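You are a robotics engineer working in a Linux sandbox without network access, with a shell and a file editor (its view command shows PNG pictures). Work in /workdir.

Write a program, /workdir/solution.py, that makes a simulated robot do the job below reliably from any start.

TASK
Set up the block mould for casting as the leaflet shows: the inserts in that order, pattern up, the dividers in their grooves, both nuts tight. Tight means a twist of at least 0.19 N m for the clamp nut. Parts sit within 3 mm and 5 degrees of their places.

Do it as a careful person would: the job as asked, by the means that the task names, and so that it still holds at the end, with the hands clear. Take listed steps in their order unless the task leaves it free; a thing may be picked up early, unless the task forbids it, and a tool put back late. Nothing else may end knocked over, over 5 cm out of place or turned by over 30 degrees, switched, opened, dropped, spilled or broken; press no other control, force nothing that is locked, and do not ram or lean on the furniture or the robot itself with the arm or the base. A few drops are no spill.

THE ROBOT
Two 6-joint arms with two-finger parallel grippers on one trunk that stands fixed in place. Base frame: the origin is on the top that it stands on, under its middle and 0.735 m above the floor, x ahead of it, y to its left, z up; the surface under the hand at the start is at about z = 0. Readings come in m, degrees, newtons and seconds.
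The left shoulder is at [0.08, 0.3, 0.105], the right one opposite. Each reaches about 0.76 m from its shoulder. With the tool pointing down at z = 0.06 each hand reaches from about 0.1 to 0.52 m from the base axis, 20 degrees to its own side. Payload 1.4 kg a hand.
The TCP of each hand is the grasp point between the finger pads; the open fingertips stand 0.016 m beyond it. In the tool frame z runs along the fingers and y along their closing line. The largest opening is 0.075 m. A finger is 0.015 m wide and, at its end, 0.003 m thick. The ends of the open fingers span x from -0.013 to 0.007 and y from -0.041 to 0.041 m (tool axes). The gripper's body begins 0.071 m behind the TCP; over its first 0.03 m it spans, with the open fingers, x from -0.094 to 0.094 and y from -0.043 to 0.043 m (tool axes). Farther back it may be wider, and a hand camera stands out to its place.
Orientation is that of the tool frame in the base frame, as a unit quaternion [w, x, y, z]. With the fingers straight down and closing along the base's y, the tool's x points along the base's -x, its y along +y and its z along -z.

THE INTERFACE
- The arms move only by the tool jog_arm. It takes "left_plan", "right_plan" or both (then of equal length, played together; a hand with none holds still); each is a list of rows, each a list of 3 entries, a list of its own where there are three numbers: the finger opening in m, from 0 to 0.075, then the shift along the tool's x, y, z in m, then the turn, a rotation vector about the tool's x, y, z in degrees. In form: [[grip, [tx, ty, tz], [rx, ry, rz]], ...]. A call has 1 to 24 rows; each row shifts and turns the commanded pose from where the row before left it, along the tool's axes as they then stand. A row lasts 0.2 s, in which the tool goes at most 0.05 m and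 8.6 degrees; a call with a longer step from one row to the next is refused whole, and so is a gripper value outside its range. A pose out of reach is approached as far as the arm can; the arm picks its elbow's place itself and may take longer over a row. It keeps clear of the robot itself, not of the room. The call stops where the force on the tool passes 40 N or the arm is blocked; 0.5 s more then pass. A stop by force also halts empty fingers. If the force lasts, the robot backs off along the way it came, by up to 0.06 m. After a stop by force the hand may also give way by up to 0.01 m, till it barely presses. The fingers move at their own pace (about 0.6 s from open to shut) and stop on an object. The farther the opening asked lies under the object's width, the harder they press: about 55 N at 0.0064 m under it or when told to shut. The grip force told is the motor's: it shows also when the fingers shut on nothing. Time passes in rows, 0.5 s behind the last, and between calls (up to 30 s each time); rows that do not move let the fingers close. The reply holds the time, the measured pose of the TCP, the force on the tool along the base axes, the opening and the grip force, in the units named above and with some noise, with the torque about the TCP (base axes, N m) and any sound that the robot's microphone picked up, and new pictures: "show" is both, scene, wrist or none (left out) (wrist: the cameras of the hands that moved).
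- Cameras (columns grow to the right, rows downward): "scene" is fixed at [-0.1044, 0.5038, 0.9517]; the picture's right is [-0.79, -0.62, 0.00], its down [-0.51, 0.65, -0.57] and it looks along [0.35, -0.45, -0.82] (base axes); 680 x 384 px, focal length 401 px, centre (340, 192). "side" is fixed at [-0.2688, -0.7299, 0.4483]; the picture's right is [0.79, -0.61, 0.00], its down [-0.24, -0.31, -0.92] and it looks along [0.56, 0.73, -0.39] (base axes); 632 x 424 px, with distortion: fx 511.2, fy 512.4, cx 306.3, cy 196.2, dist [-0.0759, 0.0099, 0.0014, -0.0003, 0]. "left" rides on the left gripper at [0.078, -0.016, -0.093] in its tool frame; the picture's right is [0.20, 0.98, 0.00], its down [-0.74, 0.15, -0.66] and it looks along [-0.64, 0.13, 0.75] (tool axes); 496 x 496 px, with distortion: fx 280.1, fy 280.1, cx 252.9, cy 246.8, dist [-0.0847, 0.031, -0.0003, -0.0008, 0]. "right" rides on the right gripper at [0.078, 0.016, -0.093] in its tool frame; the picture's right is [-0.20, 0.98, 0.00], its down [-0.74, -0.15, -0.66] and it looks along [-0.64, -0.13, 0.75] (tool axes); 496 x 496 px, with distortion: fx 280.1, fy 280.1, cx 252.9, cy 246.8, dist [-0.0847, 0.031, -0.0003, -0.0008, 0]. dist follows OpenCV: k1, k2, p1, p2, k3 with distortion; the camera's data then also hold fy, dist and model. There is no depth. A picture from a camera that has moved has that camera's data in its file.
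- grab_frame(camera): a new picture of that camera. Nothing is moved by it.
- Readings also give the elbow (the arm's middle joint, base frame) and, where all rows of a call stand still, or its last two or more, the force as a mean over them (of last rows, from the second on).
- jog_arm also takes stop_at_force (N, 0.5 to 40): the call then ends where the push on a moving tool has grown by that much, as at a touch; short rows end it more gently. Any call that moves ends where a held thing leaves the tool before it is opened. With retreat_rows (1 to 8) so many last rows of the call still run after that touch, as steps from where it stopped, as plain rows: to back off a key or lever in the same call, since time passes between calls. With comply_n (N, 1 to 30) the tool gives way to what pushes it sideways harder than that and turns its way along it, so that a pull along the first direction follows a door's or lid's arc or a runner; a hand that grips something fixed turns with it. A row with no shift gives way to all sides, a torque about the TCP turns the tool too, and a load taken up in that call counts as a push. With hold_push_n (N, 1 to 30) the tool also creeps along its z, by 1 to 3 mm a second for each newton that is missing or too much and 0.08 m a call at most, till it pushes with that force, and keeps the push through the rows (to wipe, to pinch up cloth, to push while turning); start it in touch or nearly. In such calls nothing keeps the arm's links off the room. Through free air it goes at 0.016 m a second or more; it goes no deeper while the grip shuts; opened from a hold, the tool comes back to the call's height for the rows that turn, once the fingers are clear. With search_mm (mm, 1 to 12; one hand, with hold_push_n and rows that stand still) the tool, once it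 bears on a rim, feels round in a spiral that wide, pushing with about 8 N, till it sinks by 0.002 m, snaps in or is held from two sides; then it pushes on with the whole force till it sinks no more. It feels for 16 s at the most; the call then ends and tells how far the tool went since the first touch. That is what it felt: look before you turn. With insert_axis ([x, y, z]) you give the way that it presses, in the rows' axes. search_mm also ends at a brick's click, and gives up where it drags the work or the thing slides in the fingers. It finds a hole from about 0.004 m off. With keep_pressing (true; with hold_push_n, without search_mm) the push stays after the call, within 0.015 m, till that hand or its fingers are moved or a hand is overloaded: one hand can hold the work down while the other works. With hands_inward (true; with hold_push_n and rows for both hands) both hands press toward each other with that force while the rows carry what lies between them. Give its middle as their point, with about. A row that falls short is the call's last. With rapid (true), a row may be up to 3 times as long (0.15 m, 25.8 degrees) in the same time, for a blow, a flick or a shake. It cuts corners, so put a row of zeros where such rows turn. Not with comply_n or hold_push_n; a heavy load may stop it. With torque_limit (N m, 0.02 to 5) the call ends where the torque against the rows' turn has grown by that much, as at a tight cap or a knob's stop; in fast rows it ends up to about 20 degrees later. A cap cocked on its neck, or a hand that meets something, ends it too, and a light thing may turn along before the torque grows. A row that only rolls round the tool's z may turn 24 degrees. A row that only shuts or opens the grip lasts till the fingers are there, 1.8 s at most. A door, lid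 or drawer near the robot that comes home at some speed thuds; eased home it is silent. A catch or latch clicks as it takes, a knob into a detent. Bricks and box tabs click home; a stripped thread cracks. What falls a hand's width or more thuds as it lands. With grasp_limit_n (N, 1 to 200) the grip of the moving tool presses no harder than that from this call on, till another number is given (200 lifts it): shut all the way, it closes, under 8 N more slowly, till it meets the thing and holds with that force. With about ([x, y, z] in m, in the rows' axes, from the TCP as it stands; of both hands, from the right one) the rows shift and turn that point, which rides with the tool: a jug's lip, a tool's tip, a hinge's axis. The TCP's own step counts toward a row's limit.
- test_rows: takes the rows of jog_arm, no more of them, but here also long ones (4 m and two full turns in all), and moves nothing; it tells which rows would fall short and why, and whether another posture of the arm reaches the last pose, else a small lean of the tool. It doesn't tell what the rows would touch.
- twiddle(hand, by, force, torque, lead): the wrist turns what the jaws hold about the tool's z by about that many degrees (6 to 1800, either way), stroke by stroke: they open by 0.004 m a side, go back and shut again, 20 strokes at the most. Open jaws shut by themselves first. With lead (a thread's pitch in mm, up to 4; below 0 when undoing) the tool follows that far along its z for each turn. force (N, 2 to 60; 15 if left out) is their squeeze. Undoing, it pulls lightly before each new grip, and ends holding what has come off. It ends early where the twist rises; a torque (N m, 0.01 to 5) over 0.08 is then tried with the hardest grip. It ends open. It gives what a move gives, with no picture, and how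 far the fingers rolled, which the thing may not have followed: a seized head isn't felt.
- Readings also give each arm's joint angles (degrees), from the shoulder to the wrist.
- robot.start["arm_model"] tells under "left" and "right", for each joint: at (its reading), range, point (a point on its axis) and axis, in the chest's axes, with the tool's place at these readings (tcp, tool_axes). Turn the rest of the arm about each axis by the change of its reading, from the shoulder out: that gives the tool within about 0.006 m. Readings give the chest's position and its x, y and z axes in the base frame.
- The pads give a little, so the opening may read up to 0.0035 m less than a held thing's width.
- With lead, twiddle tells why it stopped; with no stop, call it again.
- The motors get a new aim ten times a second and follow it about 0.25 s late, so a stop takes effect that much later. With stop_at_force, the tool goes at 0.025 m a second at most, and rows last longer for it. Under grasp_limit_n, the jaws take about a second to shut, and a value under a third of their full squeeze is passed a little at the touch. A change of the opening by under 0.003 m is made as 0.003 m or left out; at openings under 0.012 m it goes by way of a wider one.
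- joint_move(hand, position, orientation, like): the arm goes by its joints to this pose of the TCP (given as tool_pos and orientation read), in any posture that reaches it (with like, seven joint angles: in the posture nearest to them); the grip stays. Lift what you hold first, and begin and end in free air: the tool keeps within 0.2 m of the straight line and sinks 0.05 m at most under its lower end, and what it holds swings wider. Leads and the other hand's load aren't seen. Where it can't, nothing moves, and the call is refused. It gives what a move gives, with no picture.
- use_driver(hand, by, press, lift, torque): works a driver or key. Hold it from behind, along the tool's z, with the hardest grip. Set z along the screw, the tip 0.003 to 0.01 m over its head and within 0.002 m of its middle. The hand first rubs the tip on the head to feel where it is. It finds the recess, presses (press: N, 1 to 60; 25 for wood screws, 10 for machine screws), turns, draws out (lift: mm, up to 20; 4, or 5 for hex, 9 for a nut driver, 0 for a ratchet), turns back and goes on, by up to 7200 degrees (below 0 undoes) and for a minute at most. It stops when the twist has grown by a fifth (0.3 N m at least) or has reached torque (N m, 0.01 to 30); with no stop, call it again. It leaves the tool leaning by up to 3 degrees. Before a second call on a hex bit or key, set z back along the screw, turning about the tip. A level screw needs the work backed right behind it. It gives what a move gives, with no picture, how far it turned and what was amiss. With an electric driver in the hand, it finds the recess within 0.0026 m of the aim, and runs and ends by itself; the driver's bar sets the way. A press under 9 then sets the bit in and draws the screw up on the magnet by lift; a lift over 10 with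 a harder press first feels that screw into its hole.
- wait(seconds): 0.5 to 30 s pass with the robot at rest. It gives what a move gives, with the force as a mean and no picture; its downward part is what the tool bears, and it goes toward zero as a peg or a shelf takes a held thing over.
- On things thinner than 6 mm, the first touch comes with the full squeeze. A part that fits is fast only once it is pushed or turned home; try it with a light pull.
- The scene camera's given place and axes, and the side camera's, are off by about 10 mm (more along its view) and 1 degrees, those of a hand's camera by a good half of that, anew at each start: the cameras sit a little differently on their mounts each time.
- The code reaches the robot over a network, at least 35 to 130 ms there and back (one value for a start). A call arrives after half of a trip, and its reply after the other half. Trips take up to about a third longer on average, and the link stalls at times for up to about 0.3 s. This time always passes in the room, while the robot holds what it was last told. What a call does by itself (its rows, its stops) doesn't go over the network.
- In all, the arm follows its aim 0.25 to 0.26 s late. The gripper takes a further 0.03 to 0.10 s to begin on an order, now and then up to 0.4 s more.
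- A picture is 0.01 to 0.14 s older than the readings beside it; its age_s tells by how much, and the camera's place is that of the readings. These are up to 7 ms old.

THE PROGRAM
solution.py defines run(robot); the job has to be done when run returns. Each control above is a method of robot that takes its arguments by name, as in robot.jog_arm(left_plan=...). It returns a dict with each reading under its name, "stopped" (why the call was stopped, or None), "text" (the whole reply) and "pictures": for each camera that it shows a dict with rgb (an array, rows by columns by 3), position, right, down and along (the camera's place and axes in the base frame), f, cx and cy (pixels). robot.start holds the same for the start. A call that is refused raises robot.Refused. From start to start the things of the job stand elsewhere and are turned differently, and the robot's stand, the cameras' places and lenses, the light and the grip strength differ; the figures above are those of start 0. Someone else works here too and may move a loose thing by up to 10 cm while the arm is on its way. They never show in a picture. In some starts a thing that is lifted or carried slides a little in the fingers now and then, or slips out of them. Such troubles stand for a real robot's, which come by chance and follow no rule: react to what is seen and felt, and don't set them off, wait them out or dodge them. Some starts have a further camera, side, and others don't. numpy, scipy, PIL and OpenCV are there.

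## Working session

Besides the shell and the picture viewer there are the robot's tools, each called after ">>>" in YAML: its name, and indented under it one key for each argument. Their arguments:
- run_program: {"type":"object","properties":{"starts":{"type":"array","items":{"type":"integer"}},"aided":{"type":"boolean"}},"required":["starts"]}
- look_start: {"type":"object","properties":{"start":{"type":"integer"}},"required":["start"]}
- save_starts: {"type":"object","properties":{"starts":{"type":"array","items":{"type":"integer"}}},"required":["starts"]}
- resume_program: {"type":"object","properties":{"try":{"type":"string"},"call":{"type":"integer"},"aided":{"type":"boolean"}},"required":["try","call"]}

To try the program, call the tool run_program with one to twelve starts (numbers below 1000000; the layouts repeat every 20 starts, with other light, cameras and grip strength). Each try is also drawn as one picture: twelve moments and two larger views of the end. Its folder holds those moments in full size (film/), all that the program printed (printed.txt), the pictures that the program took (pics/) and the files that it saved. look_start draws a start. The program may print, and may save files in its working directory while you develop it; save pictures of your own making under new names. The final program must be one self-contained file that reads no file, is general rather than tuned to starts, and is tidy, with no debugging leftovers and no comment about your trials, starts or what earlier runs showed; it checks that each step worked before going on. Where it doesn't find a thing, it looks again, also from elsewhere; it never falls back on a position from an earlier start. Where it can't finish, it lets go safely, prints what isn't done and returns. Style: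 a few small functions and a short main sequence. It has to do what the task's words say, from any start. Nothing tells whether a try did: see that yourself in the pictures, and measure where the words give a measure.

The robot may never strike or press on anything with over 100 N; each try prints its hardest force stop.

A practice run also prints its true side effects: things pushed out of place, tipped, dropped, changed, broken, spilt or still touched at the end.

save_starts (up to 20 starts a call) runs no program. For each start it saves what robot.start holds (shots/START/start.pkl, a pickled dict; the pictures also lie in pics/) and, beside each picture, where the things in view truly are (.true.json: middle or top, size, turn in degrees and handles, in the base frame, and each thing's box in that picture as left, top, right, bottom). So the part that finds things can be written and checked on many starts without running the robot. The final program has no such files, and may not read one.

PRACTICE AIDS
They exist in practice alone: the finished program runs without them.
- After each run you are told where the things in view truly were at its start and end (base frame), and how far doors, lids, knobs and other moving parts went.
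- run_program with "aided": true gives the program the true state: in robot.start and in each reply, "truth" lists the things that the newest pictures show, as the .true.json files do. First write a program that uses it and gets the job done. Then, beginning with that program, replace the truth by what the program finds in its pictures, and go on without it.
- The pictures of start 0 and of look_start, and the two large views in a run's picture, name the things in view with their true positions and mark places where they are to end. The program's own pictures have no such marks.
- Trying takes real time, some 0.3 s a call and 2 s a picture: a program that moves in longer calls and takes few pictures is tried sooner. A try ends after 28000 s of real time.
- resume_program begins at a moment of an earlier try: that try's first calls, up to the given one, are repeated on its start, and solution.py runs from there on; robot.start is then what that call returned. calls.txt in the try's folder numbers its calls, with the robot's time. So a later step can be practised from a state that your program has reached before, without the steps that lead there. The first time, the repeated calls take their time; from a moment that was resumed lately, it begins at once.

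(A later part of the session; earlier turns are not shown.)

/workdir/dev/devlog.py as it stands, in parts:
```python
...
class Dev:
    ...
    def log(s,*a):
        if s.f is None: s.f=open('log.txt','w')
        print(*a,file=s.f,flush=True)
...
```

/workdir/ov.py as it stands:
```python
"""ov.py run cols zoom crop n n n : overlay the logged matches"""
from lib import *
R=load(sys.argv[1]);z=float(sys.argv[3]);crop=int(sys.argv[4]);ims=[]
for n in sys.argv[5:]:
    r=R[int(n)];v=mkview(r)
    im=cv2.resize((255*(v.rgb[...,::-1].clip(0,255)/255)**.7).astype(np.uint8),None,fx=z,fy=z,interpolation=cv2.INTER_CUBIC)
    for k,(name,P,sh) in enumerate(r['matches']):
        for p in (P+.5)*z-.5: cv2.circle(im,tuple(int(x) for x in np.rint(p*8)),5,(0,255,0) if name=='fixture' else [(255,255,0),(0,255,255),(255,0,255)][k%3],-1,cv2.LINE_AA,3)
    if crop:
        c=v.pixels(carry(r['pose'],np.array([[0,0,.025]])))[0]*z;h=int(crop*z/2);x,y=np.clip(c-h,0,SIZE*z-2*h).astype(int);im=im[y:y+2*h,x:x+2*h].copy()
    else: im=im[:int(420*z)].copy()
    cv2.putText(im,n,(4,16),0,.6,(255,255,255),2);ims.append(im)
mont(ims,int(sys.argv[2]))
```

>>> run_program:
  starts: [3,17,18]
  aided: true

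```text
start 3: the program ran to its end; ended at 620 s after 374 calls; force stops 0; side effects: none; picture: runs/012_start3/film.png
truly, at the start (base frame, m): flower insert middle [0.131, 0.177, 0.01], turned -26.0 degrees; pyramid insert middle [0.234, 0.391, 0.019], turned -180.0 degrees; ring insert middle [0.276, 0.141, 0.019], turned 105.0 degrees; grooved rail middle [0.343, 0.376, 0.029], turned 104.0 degrees; clamp bar middle [0.38, -0.34, 0.021], turned -91.0 degrees; grooved rail middle [0.46, 0.246, 0.029], turned 69.0 degrees; clamp bar middle [0.44, -0.34, 0.021], turned -89.0 degrees; divider middle [0.26, -0.255, 0.029], turned -90.0 degrees; divider middle [0.26, -0.3, 0.029], turned -90.0 degrees; divider middle [0.26, -0.345, 0.029], turned -90.0 degrees; divider middle [0.26, -0.39, 0.029], turned -90.0 degrees; clamp nut middle [0.173, -0.476, 0.017], turned 123.0 degrees; clamp nut middle [0.325, -0.298, 0.017], turned 123.0 degrees; block mould work board middle [0.35, -0.04, 0.011], turned -90.0 degrees; mould base middle [0.33, -0.04, 0.045], turned -90.0 degrees; leaflet middle [0.654, -0.066, 0.133], turned -87.0 degrees
truly, at the end (base frame, m): flower insert middle [0.529, -0.211, 0.026], turned 170.0 degrees; pyramid insert middle [0.474, -0.201, 0.028], turned 80.0 degrees; ring insert middle [0.418, -0.192, 0.03], turned -10.0 degrees; grooved rail middle [0.475, -0.214, 0.049], turned -10.0 degrees; clamp bar middle [0.477, -0.211, 0.07], turned -27.0 degrees; grooved rail middle [0.206, -0.041, 0.02], turned -88.0 degrees; clamp bar middle [0.44, -0.383, 0.021], turned -88.0 degrees; divider middle [0.512, -0.231, 0.062], turned -1.0 degrees; divider middle [0.305, -0.24, 0.012], turned 13.0 degrees; divider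 middle [0.456, -0.204, 0.063], turned 0.0 degrees; divider middle [0.311, 0.143, 0.012], turned 162.0 degrees; clamp nut middle [0.17, -0.48, 0.017], turned 123.0 degrees; clamp nut middle [0.323, -0.303, 0.017], turned 123.0 degrees; block mould work board middle [0.349, -0.045, 0.011], turned -90.0 degrees; mould base middle [0.474, -0.201, 0.047], turned 170.0 degrees; leaflet middle [0.704, -0.072, 0.133], turned -90.0 degrees

start 17: the program ran to its end; ended at 684 s after 393 calls; force stops 0; side effects: none; picture: runs/012_start17/film.png
truly, at the start (base frame, m): flower insert middle [0.252, 0.23, 0.019], turned -20.0 degrees; pyramid insert middle [0.316, 0.46, 0.019], turned 58.0 degrees; ring insert middle [0.156, 0.481, 0.01], turned -8.0 degrees; grooved rail middle [0.402, 0.405, 0.029], turned -89.0 degrees; clamp bar middle [0.43, -0.19, 0.021], turned -91.0 degrees; grooved rail middle [0.454, 0.516, 0.029], turned -97.0 degrees; clamp bar middle [0.49, -0.19, 0.021], turned -89.0 degrees; divider middle [0.31, -0.105, 0.029], turned -90.0 degrees; divider middle [0.31, -0.15, 0.029], turned -90.0 degrees; divider middle [0.31, -0.195, 0.029], turned -90.0 degrees; divider middle [0.31, -0.24, 0.029], turned -90.0 degrees; clamp nut middle [0.247, -0.309, 0.017], turned -136.0 degrees; clamp nut middle [0.362, -0.338, 0.017], turned -15.0 degrees; mould base middle [0.38, 0.11, 0.045], turned -90.0 degrees; block mould work board middle [0.4, 0.11, 0.011], turned -90.0 degrees; leaflet middle [0.703, 0.128, 0.133], turned -91.0 degrees
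truly, at the end (base frame, m): flower insert middle [0.38, 0.167, 0.027], turned -90.0 degrees; pyramid insert middle [0.381, 0.111, 0.027], turned 1.0 degrees; ring insert middle [0.101, 0.492, 0.01], turned -7.0 degrees; grooved rail middle [0.344, 0.111, 0.042], turned -90.0 degrees; clamp bar middle [0.422, 0.112, 0.08], turned -89.0 degrees; grooved rail middle [0.418, 0.111, 0.042], turned 90.0 degrees; clamp bar middle [0.342, 0.111, 0.066], turned -90.0 degrees; divider middle [0.381, 0.216, 0.043], turned 0.0 degrees; divider middle [0.381, 0.139, 0.042], turned -90.0 degrees; divider middle [0.386, 0.093, 0.068], turned -75.0 degrees; divider middle [0.383, 0.027, 0.057], turned -90.0 degrees; clamp nut middle [0.247, -0.309, 0.017], turned -136.0 degrees; clamp nut middle [0.362, -0.338, 0.017], turned -15.0 degrees; mould base middle [0.381, 0.111, 0.045], turned -90.0 degrees; block mould work board middle [0.4, 0.11, 0.011], turned -90.0 degrees; leaflet middle [0.703, 0.128, 0.133], turned -91.0 degrees

start 18: the program ran to its end; ended at 161 s after 113 calls; force stops 0; side effects: mould rail0 is still touched; picture: runs/012_start18/film.png
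truly, at the start (base frame, m): flower insert middle [0.245, 0.142, 0.019], turned -133.0 degrees; pyramid insert middle [0.235, 0.307, 0.019], turned 173.0 degrees; ring insert middle [0.249, 0.032, 0.019], turned -107.0 degrees; grooved rail middle [0.402, 0.255, 0.029], turned -89.0 degrees; clamp bar middle [0.43, -0.34, 0.021], turned -91.0 degrees; grooved rail middle [0.503, 0.225, 0.029], turned 54.0 degrees; clamp bar middle [0.49, -0.34, 0.021], turned -89.0 degrees; divider middle [0.31, -0.255, 0.029], turned -90.0 degrees; divider middle [0.31, -0.3, 0.029], turned -90.0 degrees; divider middle [0.31, -0.345, 0.029], turned -90.0 degrees; divider middle [0.31, -0.39, 0.029], turned -90.0 degrees; clamp nut middle [0.179, -0.131, 0.008], turned -146.0 degrees; clamp nut middle [0.375, -0.387, 0.017], turned 150.0 degrees; block mould work board middle [0.4, -0.04, 0.011], turned -90.0 degrees; mould base middle [0.38, -0.04, 0.045], turned -90.0 degrees; leaflet middle [0.711, -0.063, 0.133], turned -89.0 degrees
truly, at the end (base frame, m): flower insert middle [0.381, 0.017, 0.027], turned -180.0 degrees; pyramid insert middle [0.38, -0.039, 0.027], turned 90.0 degrees; ring insert middle [0.381, -0.095, 0.027], turned -90.0 degrees; grooved rail middle [0.402, 0.255, 0.046], turned -89.0 degrees; clamp bar middle [0.43, -0.34, 0.021], turned -91.0 degrees; grooved rail middle [0.503, 0.225, 0.029], turned 54.0 degrees; clamp bar middle [0.49, -0.34, 0.021], turned -89.0 degrees; divider middle [0.31, -0.255, 0.029], turned -90.0 degrees; divider middle [0.31, -0.3, 0.029], turned -90.0 degrees; divider middle [0.31, -0.345, 0.029], turned -90.0 degrees; divider middle [0.31, -0.39, 0.029], turned -90.0 degrees; clamp nut middle [0.179, -0.131, 0.008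], turned -146.0 degrees; clamp nut middle [0.375, -0.387, 0.017], turned 150.0 degrees; mould base middle [0.38, -0.04, 0.045], turned -90.0 degrees; block mould work board middle [0.4, -0.04, 0.011], turned -90.0 degrees; leaflet middle [0.711, -0.063, 0.133], turned -89.0 degrees
EXC
```

```bash
cd /workdir; cat > lg.sh <<'EOF'
#!/bin/bash
# lg.sh run [from] [lines]
sed -n "/${2:-PLAN}/,\$p" runs/$1/log.txt | grep -v "fixture\|  v[0-9]\|settle\|travel\|held fit\|  off\|CHECK\|glide miss" | sed -E 's/ +/ /g; s/\[ /\[/g; s/ \]/\]/g' | cut -c1-${W:-150} | head -${3:-100}
EOF
chmod +x lg.sh; ./lg.sh 012_start3 PLAN 200 | grep "PLAN\|RESULT\|TROUBLE\|jog\|seen\|closed\|RETRUTH" | sed -E 's/\[[-0-9., ]*\] \[[-0-9., ]*, [-0-9., ]*\]$//' | cut -c1-130 | head -90
```

```text
PLAN flower insert 2.218193232803512 left [0. 2.69 23.4 123.66 123.66 -7.56]
 closed 0.0469 18.6
 seen TRUE [0. -1. 4.5] tilt 5 dyaw 1.0 
 seen TRUE [2. 1. 3.5] tilt 6 dyaw 0.0 
 seen TRUE [1. 1. 1.5] tilt 2 dyaw 0.0 
RESULT flower insert 0.8 [0.46 0.59 -0.42 -0.11 -0.33 -0.08] TRUE [0. 1. 0.5] tilt 0 dyaw 0.0
PLAN pyramid insert 2.9819786762442346 left [-0. -2.69 23.4 -123.66 123.66 7.56]
 closed 0.0467 20.1
 seen TRUE [0. -1. 3.5] tilt 4 dyaw 1.0 
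 seen TRUE [1. 2. 3.5] tilt 4 dyaw 0.0 
 seen TRUE [1. 1. 0.5] tilt 1 dyaw 0.0 
RESULT pyramid insert 0.84 [0.19 0.63 -0.48 0.34 -0.23 -0.02] TRUE [0. 0. 0.5] tilt 0 dyaw 0.0
PLAN ring insert 2.4042262620670245 left [-0. -4.6 23.55 -119.84 119.84 14.71]
 closed 0.0467 18.1
 seen TRUE [-2. -5. 5.5] tilt 5 dyaw 1.0 
 seen TRUE [-2. -5. 5.5] tilt 6 dyaw 1.0 
 seen TRUE [1. 0. 0.5] tilt 1 dyaw 1.0 
RESULT ring insert 0.65 [-0.56 -0.04 -1.09 0.29 0.09 -0.02] TRUE [1. 1. 0.5] tilt 0 dyaw 0.0
PLAN rail 1.4050476031637014 left [-2. 4.6 37.55 119.84 119.84 -14.71]
 closed 0.0217 51.1
 seen TRUE [-4. 7. 60.] tilt 3 dyaw 0.0 
 seen TRUE [-4. 8. 60.] tilt 3 dyaw 0.0 
 jog left 6 {'hold_push_n': 10, 'search_mm': 4, 'insert_axis': [0.25, 0.05, 0.97]} F [-1.4, 1.7, 6.6] t 218.3 | None left joints a
 seen TRUE [-4. 7. 60.] tilt 3 dyaw 0.0 
 seen TRUE [-4. 7. 60.] tilt 4 dyaw 0.0 
RESULT rail 0.39 [-0.04 0.92 -1.24 2.61 -1.12 0.47] TRUE [-26. 4. 6.] tilt 90 dyaw 1.0
PLAN rail 1.100574280375369 left [-2. -2.69 37.4 -123.66 123.66 7.56]
 closed 0.0217 51.0
 seen TRUE [-2. 0. 60.] tilt 1 dyaw 0.0 
 seen TRUE [-3. 0. 60.] tilt 2 dyaw 0.0 
 jog left 6 {'hold_push_n': 10, 'search_mm': 4, 'insert_axis': [0.08, 0.02, 1.0]} F [-1.7, 2.8, 6.1] t 292.3 | None left joints al
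 seen TRUE [-3. 0. 60.] tilt 1 dyaw 0.0 
 seen TRUE [-3. 1. 60.] tilt 4 dyaw 0.0 
RESULT rail 0.04 [1.56 -0.33 -1.21 -0.75 3.74 0.41] TRUE [46. 4. 6.] tilt 90 dyaw 1.0
PLAN divider 1.0989895328289343 right [-4.6 0. 43.55 0. 166. 0.]
 closed 0.0049 51.0
 seen TRUE [-2. -1. 40.] tilt 7 dyaw 0.0 
 seen TRUE [5. 2. 44.] tilt 6 dyaw 0.0 
 seen TRUE [5. -1. 37.] tilt 2 dyaw -1.0 
 seen TRUE [4. 2. 35.] tilt 3 dyaw 0.0 
RESULT divider 0.69 [-0.02 0.66 0.19 -1.8 0.06 -0.13] TRUE [5. 1. 37.] tilt 0 dyaw 0.0
PLAN divider 0.8652555333770857 right [-4.6 0. 43.55 0. 166. 0.]
 closed 0.0049 50.6
 seen TRUE [-2. -1. 40.] tilt 7 dyaw 0.0 
 seen TRUE [3. 0. 41.] tilt 6 dyaw 0.0 
 seen TRUE [3. 0. 37.] tilt 2 dyaw 0.0 
 seen TRUE [2. 0. 36.] tilt 2 dyaw 0.0 
RESULT divider 0.88 [-0.05 -0.06 0.13 0.14 0.13 0.38] TRUE [4. 22. 20.] tilt 90 dyaw -4.0
PLAN divider 0.6870513855916147 right [-2.69 0. 43.4 0. 173. 0.]
 closed 0.0049 50.9
 seen TRUE [0. 0. 40.] tilt 7 dyaw 0.0 
 seen TRUE [6. 1. 42.] tilt 6 dyaw -1.0 
 seen TRUE [4. -1. 37.] tilt 2 dyaw -1.0 
 seen TRUE [3. -1. 36.] tilt 2 dyaw 0.0 
RESULT divider 0.56 [0.01 0.11 0.1 -0.33 -0.02 -0.33] TRUE [3. 0. 37.] tilt 0 dyaw -1.0
PLAN divider 0.61886689879164 right [-2.69 0. 43.4 0. 173. 0.]
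 closed 0.0049 50.5
 seen TRUE [-2. -1. 40.] tilt 6 dyaw 0.0 
 seen TRUE [5. 1. 41.] tilt 6 dyaw 0.0 
 seen TRUE [3. 0. 37.] tilt 2 dyaw 0.0 
 seen TRUE [3. 0. 35.] tilt 2 dyaw 0.0 
RESULT divider 0.6 [0.01 0.48 -0.18 -1.32 -0.01 -0.24] TRUE [3. 1. 37.] tilt 0 dyaw 0.0
PLAN clamp bar 3.490005331519334 right [0. 2.69 17.4 123.66 123.66 -7.56]
 closed 0.0236 50.5
 seen TRUE [0. 3. 36.] tilt 2 dyaw 0.0 
 seen TRUE [3. 5. 25.] tilt 7 dyaw 0.0 
 jog right 6 {'hold_push_n': 10, 'search_mm': 4, 'insert_axis': [0.18, 0.05, 0.98]} F [0.9, 0.9, 2.2] t 533.2 | stopped in row 6 (
 seen TRUE [1. 1. 20.] tilt 10 dyaw 0.0 
 seen TRUE [1. 2. 19.] tilt 11 dyaw 0.0 
RESULT clamp bar 0.77 [2.48 0.44 -1.9 3.98 0.44 -1.37] TRUE [-1. 2. 19.] tilt 11 dyaw -1.0
PLAN clamp bar 3.27372138687543 right [0. 2.69 17.4 123.66 123.66 -7.56]
 jog right 17 {} F [-2.3, -0.1, 0.7] t 559.0 | stopped in row 17 (right hand): the arm was blocked (hand on something outside); th
 jog right 17 {} F [0.5, 0.6, -0.2] t 566.6 | stopped in row 7 (right hand): the arm was blocked (hand on something outside); the 
 closed 0.0 30.6
 seen TRUE [185. -171. 5.] tilt 2 dyaw -27.0 
 seen TRUE [185. -171. 5.] tilt 2 dyaw -27.0 
 seen TRUE [185. -171. 5.] tilt 2 dyaw -27.0 
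RESULT clamp bar 0.0 [-0.41 0.42 -0.31 2.2 -0.11 1.81] TRUE [185. -171. 5.] tilt 2 dyaw -27.0
```

View /workdir/runs/012_start3/film.png

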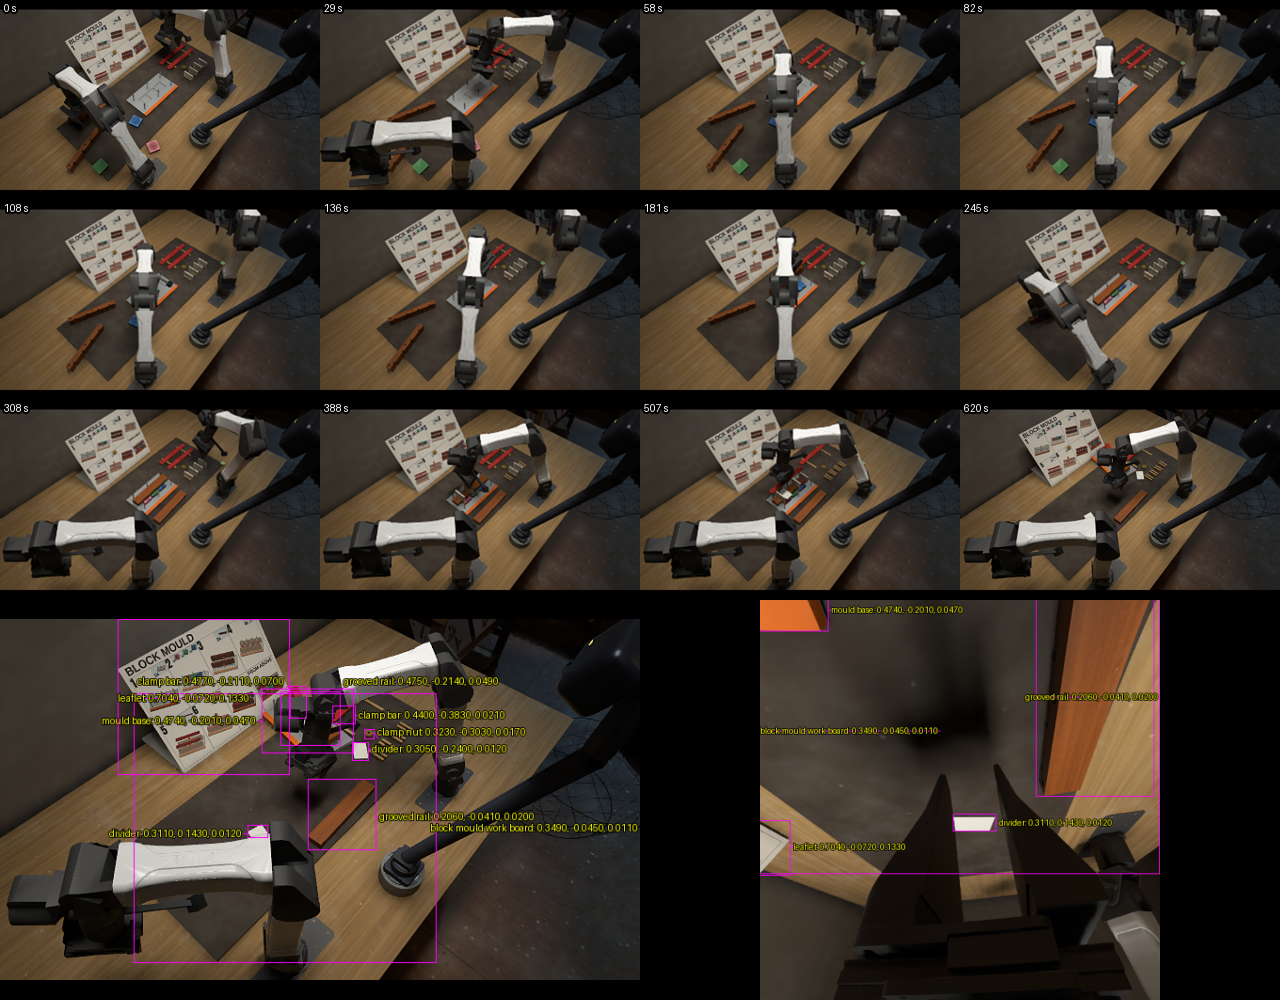

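```bash
cd /workdir; awk '/PLAN rail/{f=1} /PLAN divider/{f=0} f' runs/012_start3/log.txt | grep -v "CHECK\|travel" | sed -E 's/ +/ /g; s/\[ /\[/g; s/ \]/\]/g' | cut -c1-125 | grep -v "settle\|jog" | head -48; grep -m1 search_mm runs/012_start3/log.txt | cut -c140-900; tail -3 runs/012_start18/log.txt
```

```text
PLAN rail 1.4050476031637014 left [-2. 4.6 37.55 119.84 119.84 -14.71]
 v36 rail n185 0.74 [0.71 1.52 -2.75 2.17 -1.59 -0.01] +- [0.15 0.4 0.38 0.19 0.22 0.06]
 pick fit 0.76 TRUE [-0.71 -1.52 2.75] tilt 0 dyaw 0.0
 glide miss 0.0019904335756174524
 closed 0.0217 51.1
 v37 rail n133 0.68 [-0.35 1.37 -0.38 -2.93 -0.54 1.07] +- [0.17 0.07 0.19 0.16 0.11 0.07]
 held fit 0.75 opening 0.0217 TRUE [-1.29 -2.14 1.71] tilt 1 dyaw 0.0
 in hand [2.56 -0.47 0.6 -0.54 -3.11 -0.33] expected [-1.15 -0.57 -0.78 -0.12 0.38 -0.33]
 v38 fixture n175 0.68 [-1.46 -1.51 0.73 -0.72 0.08 0.] +- [0.36 0.42 0.34 0.11 0.1 0.09]
 v38 rail n156 0.78 [-0.47 0.16 0.84 -0.33 -0.06 0.23] +- [0.13 0.06 0.18 0.14 0.12 0.07]
 held fit 0.80 opening 0.0217 TRUE [-3.13 5.1 1.89] tilt 3 dyaw -0.2
 off [7.66 -7.98 12.19 -2.45 -1.53 -0.84] 12.68167092227691
 v39 fixture n173 0.67 [-0.76 0.14 0.39 -0.25 -0.13 0.02] +- [0.39 0.37 0.35 0.1 0.1 0.09]
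 v39 rail n153 0.77 [-1.37 -0.05 0.52 0. 0.19 0.04] +- [0.31 0.07 0.23 0.14 0.11 0.07]
 held fit 0.80 opening 0.0217 TRUE [-3.29 5.45 1.71] tilt 4 dyaw -0.0
 off [-0.91 -0.19 -3.73 0.74 0.55 0.02] 1.8190412689002582
 v40 fixture n175 0.68 [0.65 -0.06 0.95 -0.03 -0.02 0.09] +- [0.39 0.37 0.35 0.1 0.1 0.09]
 v40 rail n169 0.83 [-2.09 0.01 0.7 -0.01 0.26 -0.04] +- [0.35 0.06 0.24 0.13 0.11 0.06]
 held fit 0.84 opening 0.0217 TRUE [-3.44 7.21 2.26] tilt 4 dyaw -0.1
 off [-0.54 -2.13 0.75 0.21 -0.07 0.1] 2.300338532563871
 v41 fixture n176 0.68 [0.14 0.03 -0.31 0.03 0.06 0.04] +- [0.4 0.37 0.36 0.1 0.1 0.09]
 v41 rail n168 0.82 [0.24 0.01 -0.03 0.01 -0.04 0.02] +- [0.16 0.06 0.18 0.13 0.11 0.06]
 held fit 0.83 opening 0.0217 TRUE [-4.01 7.44 1.48] tilt 4 dyaw -0.0
 off [-1.05 0.63 -0.48 0.19 0.16 0.04] 1.2957190699220211
 stud [-0.11 -0.44 58.69 -0.13 -0.16 0.17] [1.8, -1.9, 1.4]
 v42 fixture n175 0.68 [-0.14 0.36 -0.23 0.03 0. -0.2] +- [0.4 0.36 0.37 0.1 0.1 0.09]
 v42 rail n162 0.79 [-0.29 -0.03 0.12 0.05 0.04 -0.01] +- [0.18 0.07 0.18 0.13 0.1 0.07]
 held fit 0.81 opening 0.0217 TRUE [-3.45 7.7 1.58] tilt 3 dyaw 0.0
 seen TRUE [-4. 7. 60.] tilt 3 dyaw 0.0 [-0.48 -0.73 58.43 -0.09 -0.19 -0.01] [1.8, -1.9, 1.4]
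 posts [0.27 -0.4 57.62 -0.75 -0.68 0.09] [2.0, -1.2, 3.8]
 v43 fixture n180 0.70 [0.31 0.55 0.79 -0.04 -0.08 -0.02] +- [0.4 0.34 0.35 0.09 0.1 0.09]
 v43 rail n170 0.83 [0.12 -0.01 -0.04 0.02 -0.02 0.01] +- [0.18 0.06 0.18 0.13 0.1 0.07]
 held fit 0.83 opening 0.0217 TRUE [-3.52 8.14 1.53] tilt 3 dyaw -0.1
 seen TRUE [-4. 8. 60.] tilt 3 dyaw 0.0 [-0.25 -0.38 58.49 -0.69 -0.64 0.06] [2.0, -1.2, 3.8]
 search [-0.65 -2.63 56.54 -2.4 -2.78 -0.21] [-1.4, 1.7, 6.6]
 v44 fixture n182 0.71 [-0.31 -0.84 2.03 0.35 0.02 0.08] +- [0.42 0.36 0.37 0.1 0.1 0.09]
 v44 rail n169 0.80 [0.55 0.19 0.71 0.07 0.71 -0.19] +- [0.18 0.06 0.19 0.12 0.12 0.07]
 held fit 0.81 opening 0.0217 TRUE [-3.56 7.61 2.62] tilt 3 dyaw -0.2
 seen TRUE [-4. 7. 60.] tilt 3 dyaw 0.0 [0.6 -1.19 57.52 -1.69 -2.99 0.12] [-1.4, 1.7, 6.6]
 down [2.48 -1.48 54.44 -3.53 -3.44 0.31] [-3.0, 2.1, 21.7]
 v45 fixture n216 0.75 [0.8 1.65 3.05 0.02 0.08 -0.05] +- [0.36 0.24 0.27 0.07 0.09 0.08]
 v45 rail n175 0.85 [-0.41 -0.21 -1.08 -0.02 0.35 0.11] +- [0.18 0.06 0.17 0.12 0.1 0.06]
 held fit 0.83 opening 0.0217 TRUE [-3.43 7.15 1.47] tilt 4 dyaw -0.3
 seen TRUE [-4. 7. 60.] tilt 4 dyaw 0.0 [0.65 -1.28 58.72 -3.26 -3.53 0.17] [-3.0, 2.1, 21.7]
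 open [0.58 -0.42 63.74 -3.34 -3.93 0.3] [-1.7, 1.5, -0.1]
 v46 fixture n199 0.69 [-0.85 -1.41 -4.55 -0.49 0.02 0.18] +- [0.4 0.38 0.32 0.09 0.08 0.09]
 v46 rail n103 0.55 [-0.43 -0. -1.3 2.61 -1.12 0.47] +- [0.18 0.77 1. 0.52 0.61 0.11]
RESULT rail 0.39 [-0.04 0.92 -1.24 2.61 -1.12 0.47] TRUE [-26. 4. 6.] tilt 90 dyaw 1.0
urn about the tool's z of: [80.0, -160.0] / the left tool went since the first touch: [-0.0002, -0.0002, -0.0004]
            ~~~^^^^^^^^^^^^^^^^^^^^^^^^^^^^^^^^^^^^^
ValueError: cannot convert float NaN to integer
```

```bash
cd /workdir; python3 ov.py 012_start3 2 1.3 0 36 41 48 53; tail -12 runs/012_start18/log.txt | cut -c1-150
```

```text
    try: put(c,robot,kind,goal,state);break
         ~~~^^^^^^^^^^^^^^^^^^^^^^^^^
  File "solution.py", line 1066, in put
    held=carry_over(c,arm,part,shift(z=kind.sink+5*MM)@target,1*MM);DEV.save(c,'over '+kind.name)
  File "solution.py", line 931, in carry_over
    travel(cell, arm, arm.solve(shift(z=10 * MM) @ pose @ inv(held)), part)
    ~~~~~~^^^^^^^^^^^^^^^^^^^^^^^^^^^^^^^^^^^^^^^^^^^^^^^^^^^^^^^^^^^^^^^^^
  File "solution.py", line 802, in travel
    count = int(np.abs(ends[1] - ends[0]).max() / 5) + 2
            ~~~^^^^^^^^^^^^^^^^^^^^^^^^^^^^^^^^^^^^^
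ValueError: cannot convert float NaN to integer
```

View /workdir/v/a.png

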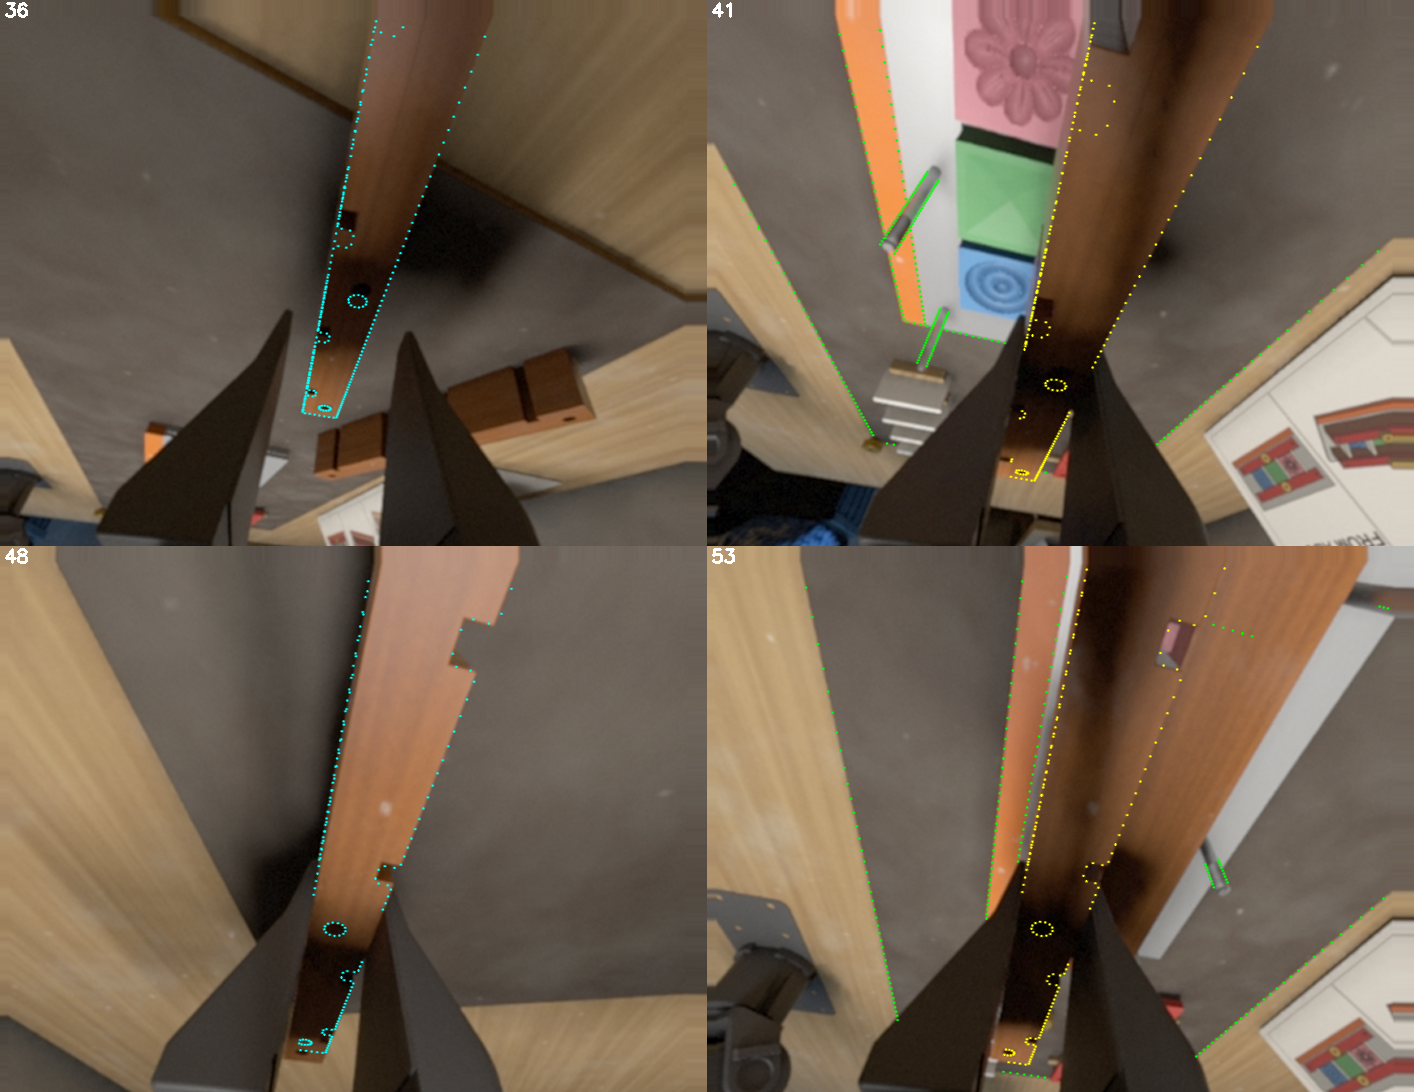

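```bash
cd /workdir; W=200 ./lg.sh 012_start17 "PLAN ring" 400 | grep "PLAN\|RESULT\|TROUBLE\|jog\|seen\|RETRUTH\|pick fit" | sed -E 's/^ jog (left|right) ([0-9]+) .*\|/ jog/; s/\] \[([-0-9., ]*, [-0-9., ]*)\]$/] F\1/; s/TRUE //' | cut -c1-120 | head -80
```

```text
PLAN ring insert 2.4311965120904895 left [0. 4.6 23.55 119.84 119.84 -14.71]
 pick fit 0.50 [-39.03 1.27 6.24] tilt 0 dyaw 5.2
 seen [-279. 438. -16.5] tilt 0 dyaw -7.0 [-1.76 -3.88 7.6 -3.93 3.2 1.15] F0.3, -0.2, 0.7
 seen [-279. 438. -16.5] tilt 0 dyaw -7.0 [4.46 2.03 5.06 -4.03 2.4 0.87] F-2.0, 0.7, 0.1
 seen [-279. 438. -16.5] tilt 0 dyaw -7.0 [5.4 5.03 -1.11 -0.76 0.09 0.55] F-0.9, 0.7, 0.7
RESULT ring insert 0.0 [-3.53 1.88 3.56 2.29 -0.39 -0.73] [-279. 438. -16.5] tilt 0 dyaw -7.0
PLAN rail 1.4284666229435237 left [-2. 4.6 37.55 119.84 119.84 -14.71]
 pick fit 0.87 [2.17 -5.56 0.68] tilt 0 dyaw 0.5
 seen [0. -1. 56.] tilt 0 dyaw 0.0 [-0.1 0.35 55.8 0. -0.23 0.01] F2.2, -0.6, -1.0
 seen [0. 0. 48.] tilt 0 dyaw 0.0 [0.15 0.81 47.73 0.02 0.21 -0.01] F-0.1, -0.2, -0.6
 seen [1. 0. 15.] tilt 1 dyaw 0.0 [0.28 -0.37 14.02 -0.36 -1. 0.27] F0.2, -0.2, 10.4
RESULT rail 0.75 [1.74 -0.81 4.78 -1.25 -0.96 0.33] [1. 0. 15.] tilt 2 dyaw 0.0
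PLAN rail 1.332237277996637 left [-2. -2.69 37.4 -123.66 123.66 7.56]
 pick fit 0.81 [2.66 -4.77 2.82] tilt 0 dyaw 0.4
 seen [1. 1. 53.] tilt 0 dyaw 0.0 [-0.51 -0.23 53.41 -0.1 -0.1 0.09] F1.2, -1.2, -0.1
 seen [1. 1. 46.] tilt 0 dyaw 0.0 [-0.4 1.12 46.03 0.02 -0.08 0.07] F1.1, -0.7, -0.6
 seen [1. 1. 1.] tilt 0 dyaw 0.0 [-0.28 1.35 1.48 0.18 0.4 -0.01] F1.7, -1.2, 2.3
RESULT rail 0.81 [-0.26 0.36 1.35 -0.05 0.27 -0.01] [1. 1. 1.] tilt 0 dyaw 0.0
PLAN divider 1.0711284555712715 left [-4.6 0. 43.55 0. 166. 0.]
 pick fit 0.78 [0.87 0.94 0.95] tilt 0 dyaw -0.0
 seen [-2. 1. 37.] tilt 8 dyaw 0.0 [-3.25 1.94 34.51 0.5 5.27 -0.22] F2.1, -0.3, 1.7
 seen [-2. 1. 38.] tilt 9 dyaw 0.0 [-2.69 1.66 35.42 0.67 6.21 -0.13] F-1.7, 0.1, -0.9
 seen [-3. 2. 39.] tilt 3 dyaw 1.0 [-2.36 1.83 36.7 -0.5 0.39 -0.11] F0.8, 0.2, 10.2
 seen [-1. 1. 36.] tilt 10 dyaw 1.0 [2.21 1.45 32.66 -0.84 1.7 -0.37] F-0.5, 1.4, 22.7
RESULT divider 0.79 [-0.01 -0.33 -0.28 0.88 0.02 0.1] [-4. 1. 29.] tilt 31 dyaw 2.0
PLAN divider 2.2330660727124836 left [-8.17 0. 43.12 0. 152. 0.]
 pick fit 0.74 [2.19 2.24 -0.77] tilt 0 dyaw 0.2
 seen [-4. 0. 42.] tilt 5 dyaw 0.0 [-3.59 0.88 38.43 0.44 4.83 -0.21] F0.2, 1.1, 0.9
 seen [-2. 2. 39.] tilt 6 dyaw 0.0 [-1.94 2.71 35.76 0.69 6.01 0.06] F-3.8, 0.9, -0.9
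 seen [-3. 2. 41.] tilt 0 dyaw 0.0 [-0.96 2. 37.5 -0.47 0.37 -0.19] F-0.7, 0.2, 10.4
 seen [0. 0. 2.] tilt 3 dyaw 0.0 [3.77 1.03 -1.9 0.55 -0.22 0.53] F-1.0, 0.1, 2.5
RESULT divider 0.83 [-0.38 -0.09 0.82 0.48 1.59 0.33] [0. 0. 1.] tilt 0 dyaw 0.0
PLAN divider 2.1256898811284746 right [-8.17 0. 43.12 0. 152. 0.]
 pick fit 0.81 [4.69 2.97 1.22] tilt 0 dyaw -0.0
 seen [1. 0. 37.] tilt 6 dyaw 0.0 [-0.84 0.16 34.53 -0.25 5.59 -0.11] F3.0, 3.6, 1.3
 seen [5. 4. 43.] tilt 5 dyaw 0.0 [4.07 4.38 40.05 0.56 4.45 0.15] F1.2, 2.0, 3.3
 seen [3. 3. 41.] tilt 2 dyaw -1.0 [3.53 4.03 37.28 2.16 0.67 -0.23] F0.6, 1.5, 4.5
 seen [4. 3. 42.] tilt 4 dyaw 0.0 [3.86 4.67 38.06 3.42 -1.18 -0.3] F-0.3, -1.2, 10.8
RESULT divider 0.65 [0.24 -0.08 1.26 0.02 -0.25 -1.56] [5. 3. 30.] tilt 33 dyaw 1.0
PLAN divider 1.3325105116920302 right [-6.43 0. 43.46 0. 159. 0.]
 pick fit 0.66 [0.38 4.09 2.35] tilt 0 dyaw 0.2
 seen [0. 1. 41.] tilt 8 dyaw -1.0 [-1.59 -0.11 36.62 -0.25 5.11 0.06] F1.1, 1.5, 0.5
 seen [5. 2. 47.] tilt 7 dyaw -1.0 [3.21 1.16 42.89 0.35 4.1 0.17] F-3.1, -2.3, -2.5
 seen [5. 2. 42.] tilt 3 dyaw -1.0 [4.93 2.18 38.06 1.46 0.07 -0.16] F1.2, 2.0, 4.3
 seen [5. 2. 40.] tilt 3 dyaw 0.0 [5.63 2.75 36.91 2.75 -1.85 0.15] F-1.1, -1.1, 11.5
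RESULT divider 0.44 [-0.01 -0.65 -0.3 0.48 -0.39 -2.19] [4. 0. 16.] tilt 52 dyaw 0.0
PLAN clamp bar 5.747603310600628 right [-0. -9.79 16.54 -107.28 107.28 33.83]
 pick fit 0.91 [2.28 3.13 -0.64] tilt 0 dyaw 0.2
 seen [2. 2. 20.] tilt 1 dyaw 0.0 [1.85 2.08 19.55 0.51 -0.74 0.02] F2.4, 1.4, 2.2
 seen [2. 2. 20.] tilt 2 dyaw 0.0 [1.82 1.38 19.43 2.13 -1.49 0.47] F1.0, -0.5, 3.2
 jog None right joints allow a turn about the tool's z of: [160.0, -70.0] / the right tool we
 seen [2. 2. 19.] tilt 2 dyaw -1.0 [1.63 2.38 17.3 1.52 -1.05 -1.27] F-1.7, -7.2, 9.8
 seen [2. 2. 19.] tilt 2 dyaw 0.0 [1.89 1.51 18.05 1.83 -1.15 -0.24] F-1.0, -2.1, 4.8
RESULT clamp bar 0.79 [1.77 -0.02 10.76 0.44 -1.31 0.78] [2. 1. 14.] tilt 23 dyaw 1.0
PLAN clamp bar 4.182550672015925 right [-0. -6.43 17.46 -115.82 115.82 21.47]
 pick fit 0.87 [0.48 2.1 -0.45] tilt 0 dyaw -0.1
 seen [1. -2. 20.] tilt 0 dyaw 0.0 [0.68 0.91 20.07 0.19 -0.31 0.11] F0.7, 1.0, 1.1
 seen [1. -2. 20.] tilt 1 dyaw 0.0 [0.81 -0.39 19.97 1.23 -0.81 -0.] F0.7, 0.1, 5.5
 jog stopped in row 6 (right hand): it sank and bears again, or is held from two sides; the 
 seen [0. 1. 1.] tilt 0 dyaw 0.0 [-0.15 5.43 0.7 0.36 -0.66 0.41] F0.7, 0.7, -0.8
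 seen [0. 1. 1.] tilt 0 dyaw 0.0 [-0.09 5.96 0.75 0.36 -0.59 0.38] F1.4, 2.7, 1.3
RESULT clamp bar 0.86 [0.14 -0.02 0.34 -1.57 0.73 0.03] [0. 1. 1.] tilt 0 dyaw 0.0
```

```bash
cd /workdir; grep -n "v[0-9]* divider\|PLAN div\|in hand\|held fit" runs/012_start17/log.txt | sed -n '/PLAN div/,$p' | sed -E 's/ +/ /g; s/\[ /\[/g; s/ \]/\]/g; s/^[0-9]+://' | awk '/PLAN/{n++} n==2||n==3' | cut -c1-110 | head -30
```

```text
PLAN divider 2.2330660727124836 left [-8.17 0. 43.12 0. 152. 0.]
 v63 divider n90 0.74 [-2.19 -2.24 0.77 -0.38 -0.58 -0.18] +- [1.83 0.15 0.87 0.3 0.58 0.18]
 v64 divider n76 0.75 [-0.22 0.29 -0.19 0.61 0.48 0.2] +- [0.43 0.15 0.7 0.22 0.57 0.29]
 held fit 0.75 opening 0.0051 TRUE [-2.3 -0.07 1.68] tilt 1 dyaw 0.3
 in hand [-0.14 0.06 0.27 -0.44 0.48 -0.46] expected [-1.13 -0.84 2.11 -0.33 -0.08 -0.05]
 v65 divider n86 0.83 [0.01 -0.03 0.07 -0.27 0.97 0.13] +- [0.4 0.14 0.82 0.19 0.72 0.25]
 held fit 0.83 opening 0.0051 TRUE [-1.82 -0.27 4.08] tilt 6 dyaw 0.8
 v66 divider n96 0.92 [0.08 -0.02 -0.17 -0.14 -0.13 0.15] +- [0.38 0.13 0.76 0.18 0.65 0.23]
 held fit 0.92 opening 0.0051 TRUE [-2.33 0.11 3.33] tilt 5 dyaw 0.8
 v67 divider n87 0.88 [0.16 -0.04 -0.34 -0.04 -0.36 0.23] +- [0.37 0.13 0.69 0.19 0.59 0.24]
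 held fit 0.88 opening 0.0051 TRUE [-2.09 -0.73 3.65] tilt 5 dyaw 0.2
 v68 divider n68 0.78 [0.18 0.05 0.06 0.05 0.24 -0.13] +- [0.98 0.18 0.84 0.21 1.42 0.46]
 held fit 0.78 opening 0.0051 TRUE [-2.15 -0.47 3.35] tilt 6 dyaw -0.1
 v69 divider n80 0.90 [0.34 0.03 -0.16 -0.03 0.52 -0.14] +- [0.87 0.15 0.83 0.2 1.18 0.36]
 held fit 0.90 opening 0.0051 TRUE [-2.17 -0.17 3.5] tilt 0 dyaw 0.2
 v70 divider n0 0.00 [0. 0. 0. 0. 0. 0.] +- [2. 0.6 1. 1. 3. 1.]
 held fit 0.00 opening 0.0051 TRUE [-3.69 -0.84 3.9] tilt 3 dyaw -0.5
 v71 divider n54 0.83 [0.18 -0.26 0.81 0.48 1.59 0.33] +- [0.92 0.57 0.6 1.62 0.57 0.28]
PLAN divider 2.1256898811284746 right [-8.17 0. 43.12 0. 152. 0.]
 v72 divider n101 0.81 [-4.69 -2.97 -1.22 -0.48 -0.48 -0.] +- [1.51 0.19 1.11 0.31 0.77 0.2]
 v73 divider n90 0.88 [0.06 0.06 -0.27 -0.62 1.63 0.58] +- [0.48 0.13 0.83 0.17 0.89 0.25]
 held fit 0.88 opening 0.0051 TRUE [5.45 3.4 1.65] tilt 1 dyaw 0.1
 in hand [-1. 0.47 0.2 0.82 1.63 -0.22] expected [0.18 1.37 0.23 0.17 -0.25 0.01]
 v74 divider n75 0.72 [0.15 0.08 0.5 0.15 0.63 -0.47] +- [0.63 0.15 0.85 0.19 1.08 0.3]
 held fit 0.72 opening 0.0051 TRUE [2.55 0.38 2.42] tilt 4 dyaw 0.1
 v75 divider n87 0.88 [-1.61 0.01 0.37 -0.17 -2.1 -0.51] +- [0.34 0.15 0.86 0.19 0.69 0.25]
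 held fit 0.88 opening 0.0051 TRUE [0. 0.14 2.22] tilt 4 dyaw -0.5
 v76 divider n86 0.85 [-0.35 -0.01 0.34 0.03 -0.5 -0.25] +- [0.35 0.14 0.85 0.19 0.7 0.27]
 held fit 0.85 opening 0.0051 TRUE [-0.62 0.41 2.12] tilt 5 dyaw -0.3
 v77 divider n81 0.79 [0.06 -0.08 0.3 0.03 0.13 0.15] +- [0.33 0.14 0.85 0.19 0.67 0.24]
```

```bash
cd /workdir; python3 ov.py 012_start17 3 2.1 240 63 67 68 72 76 77
```

```text
(no output)
```

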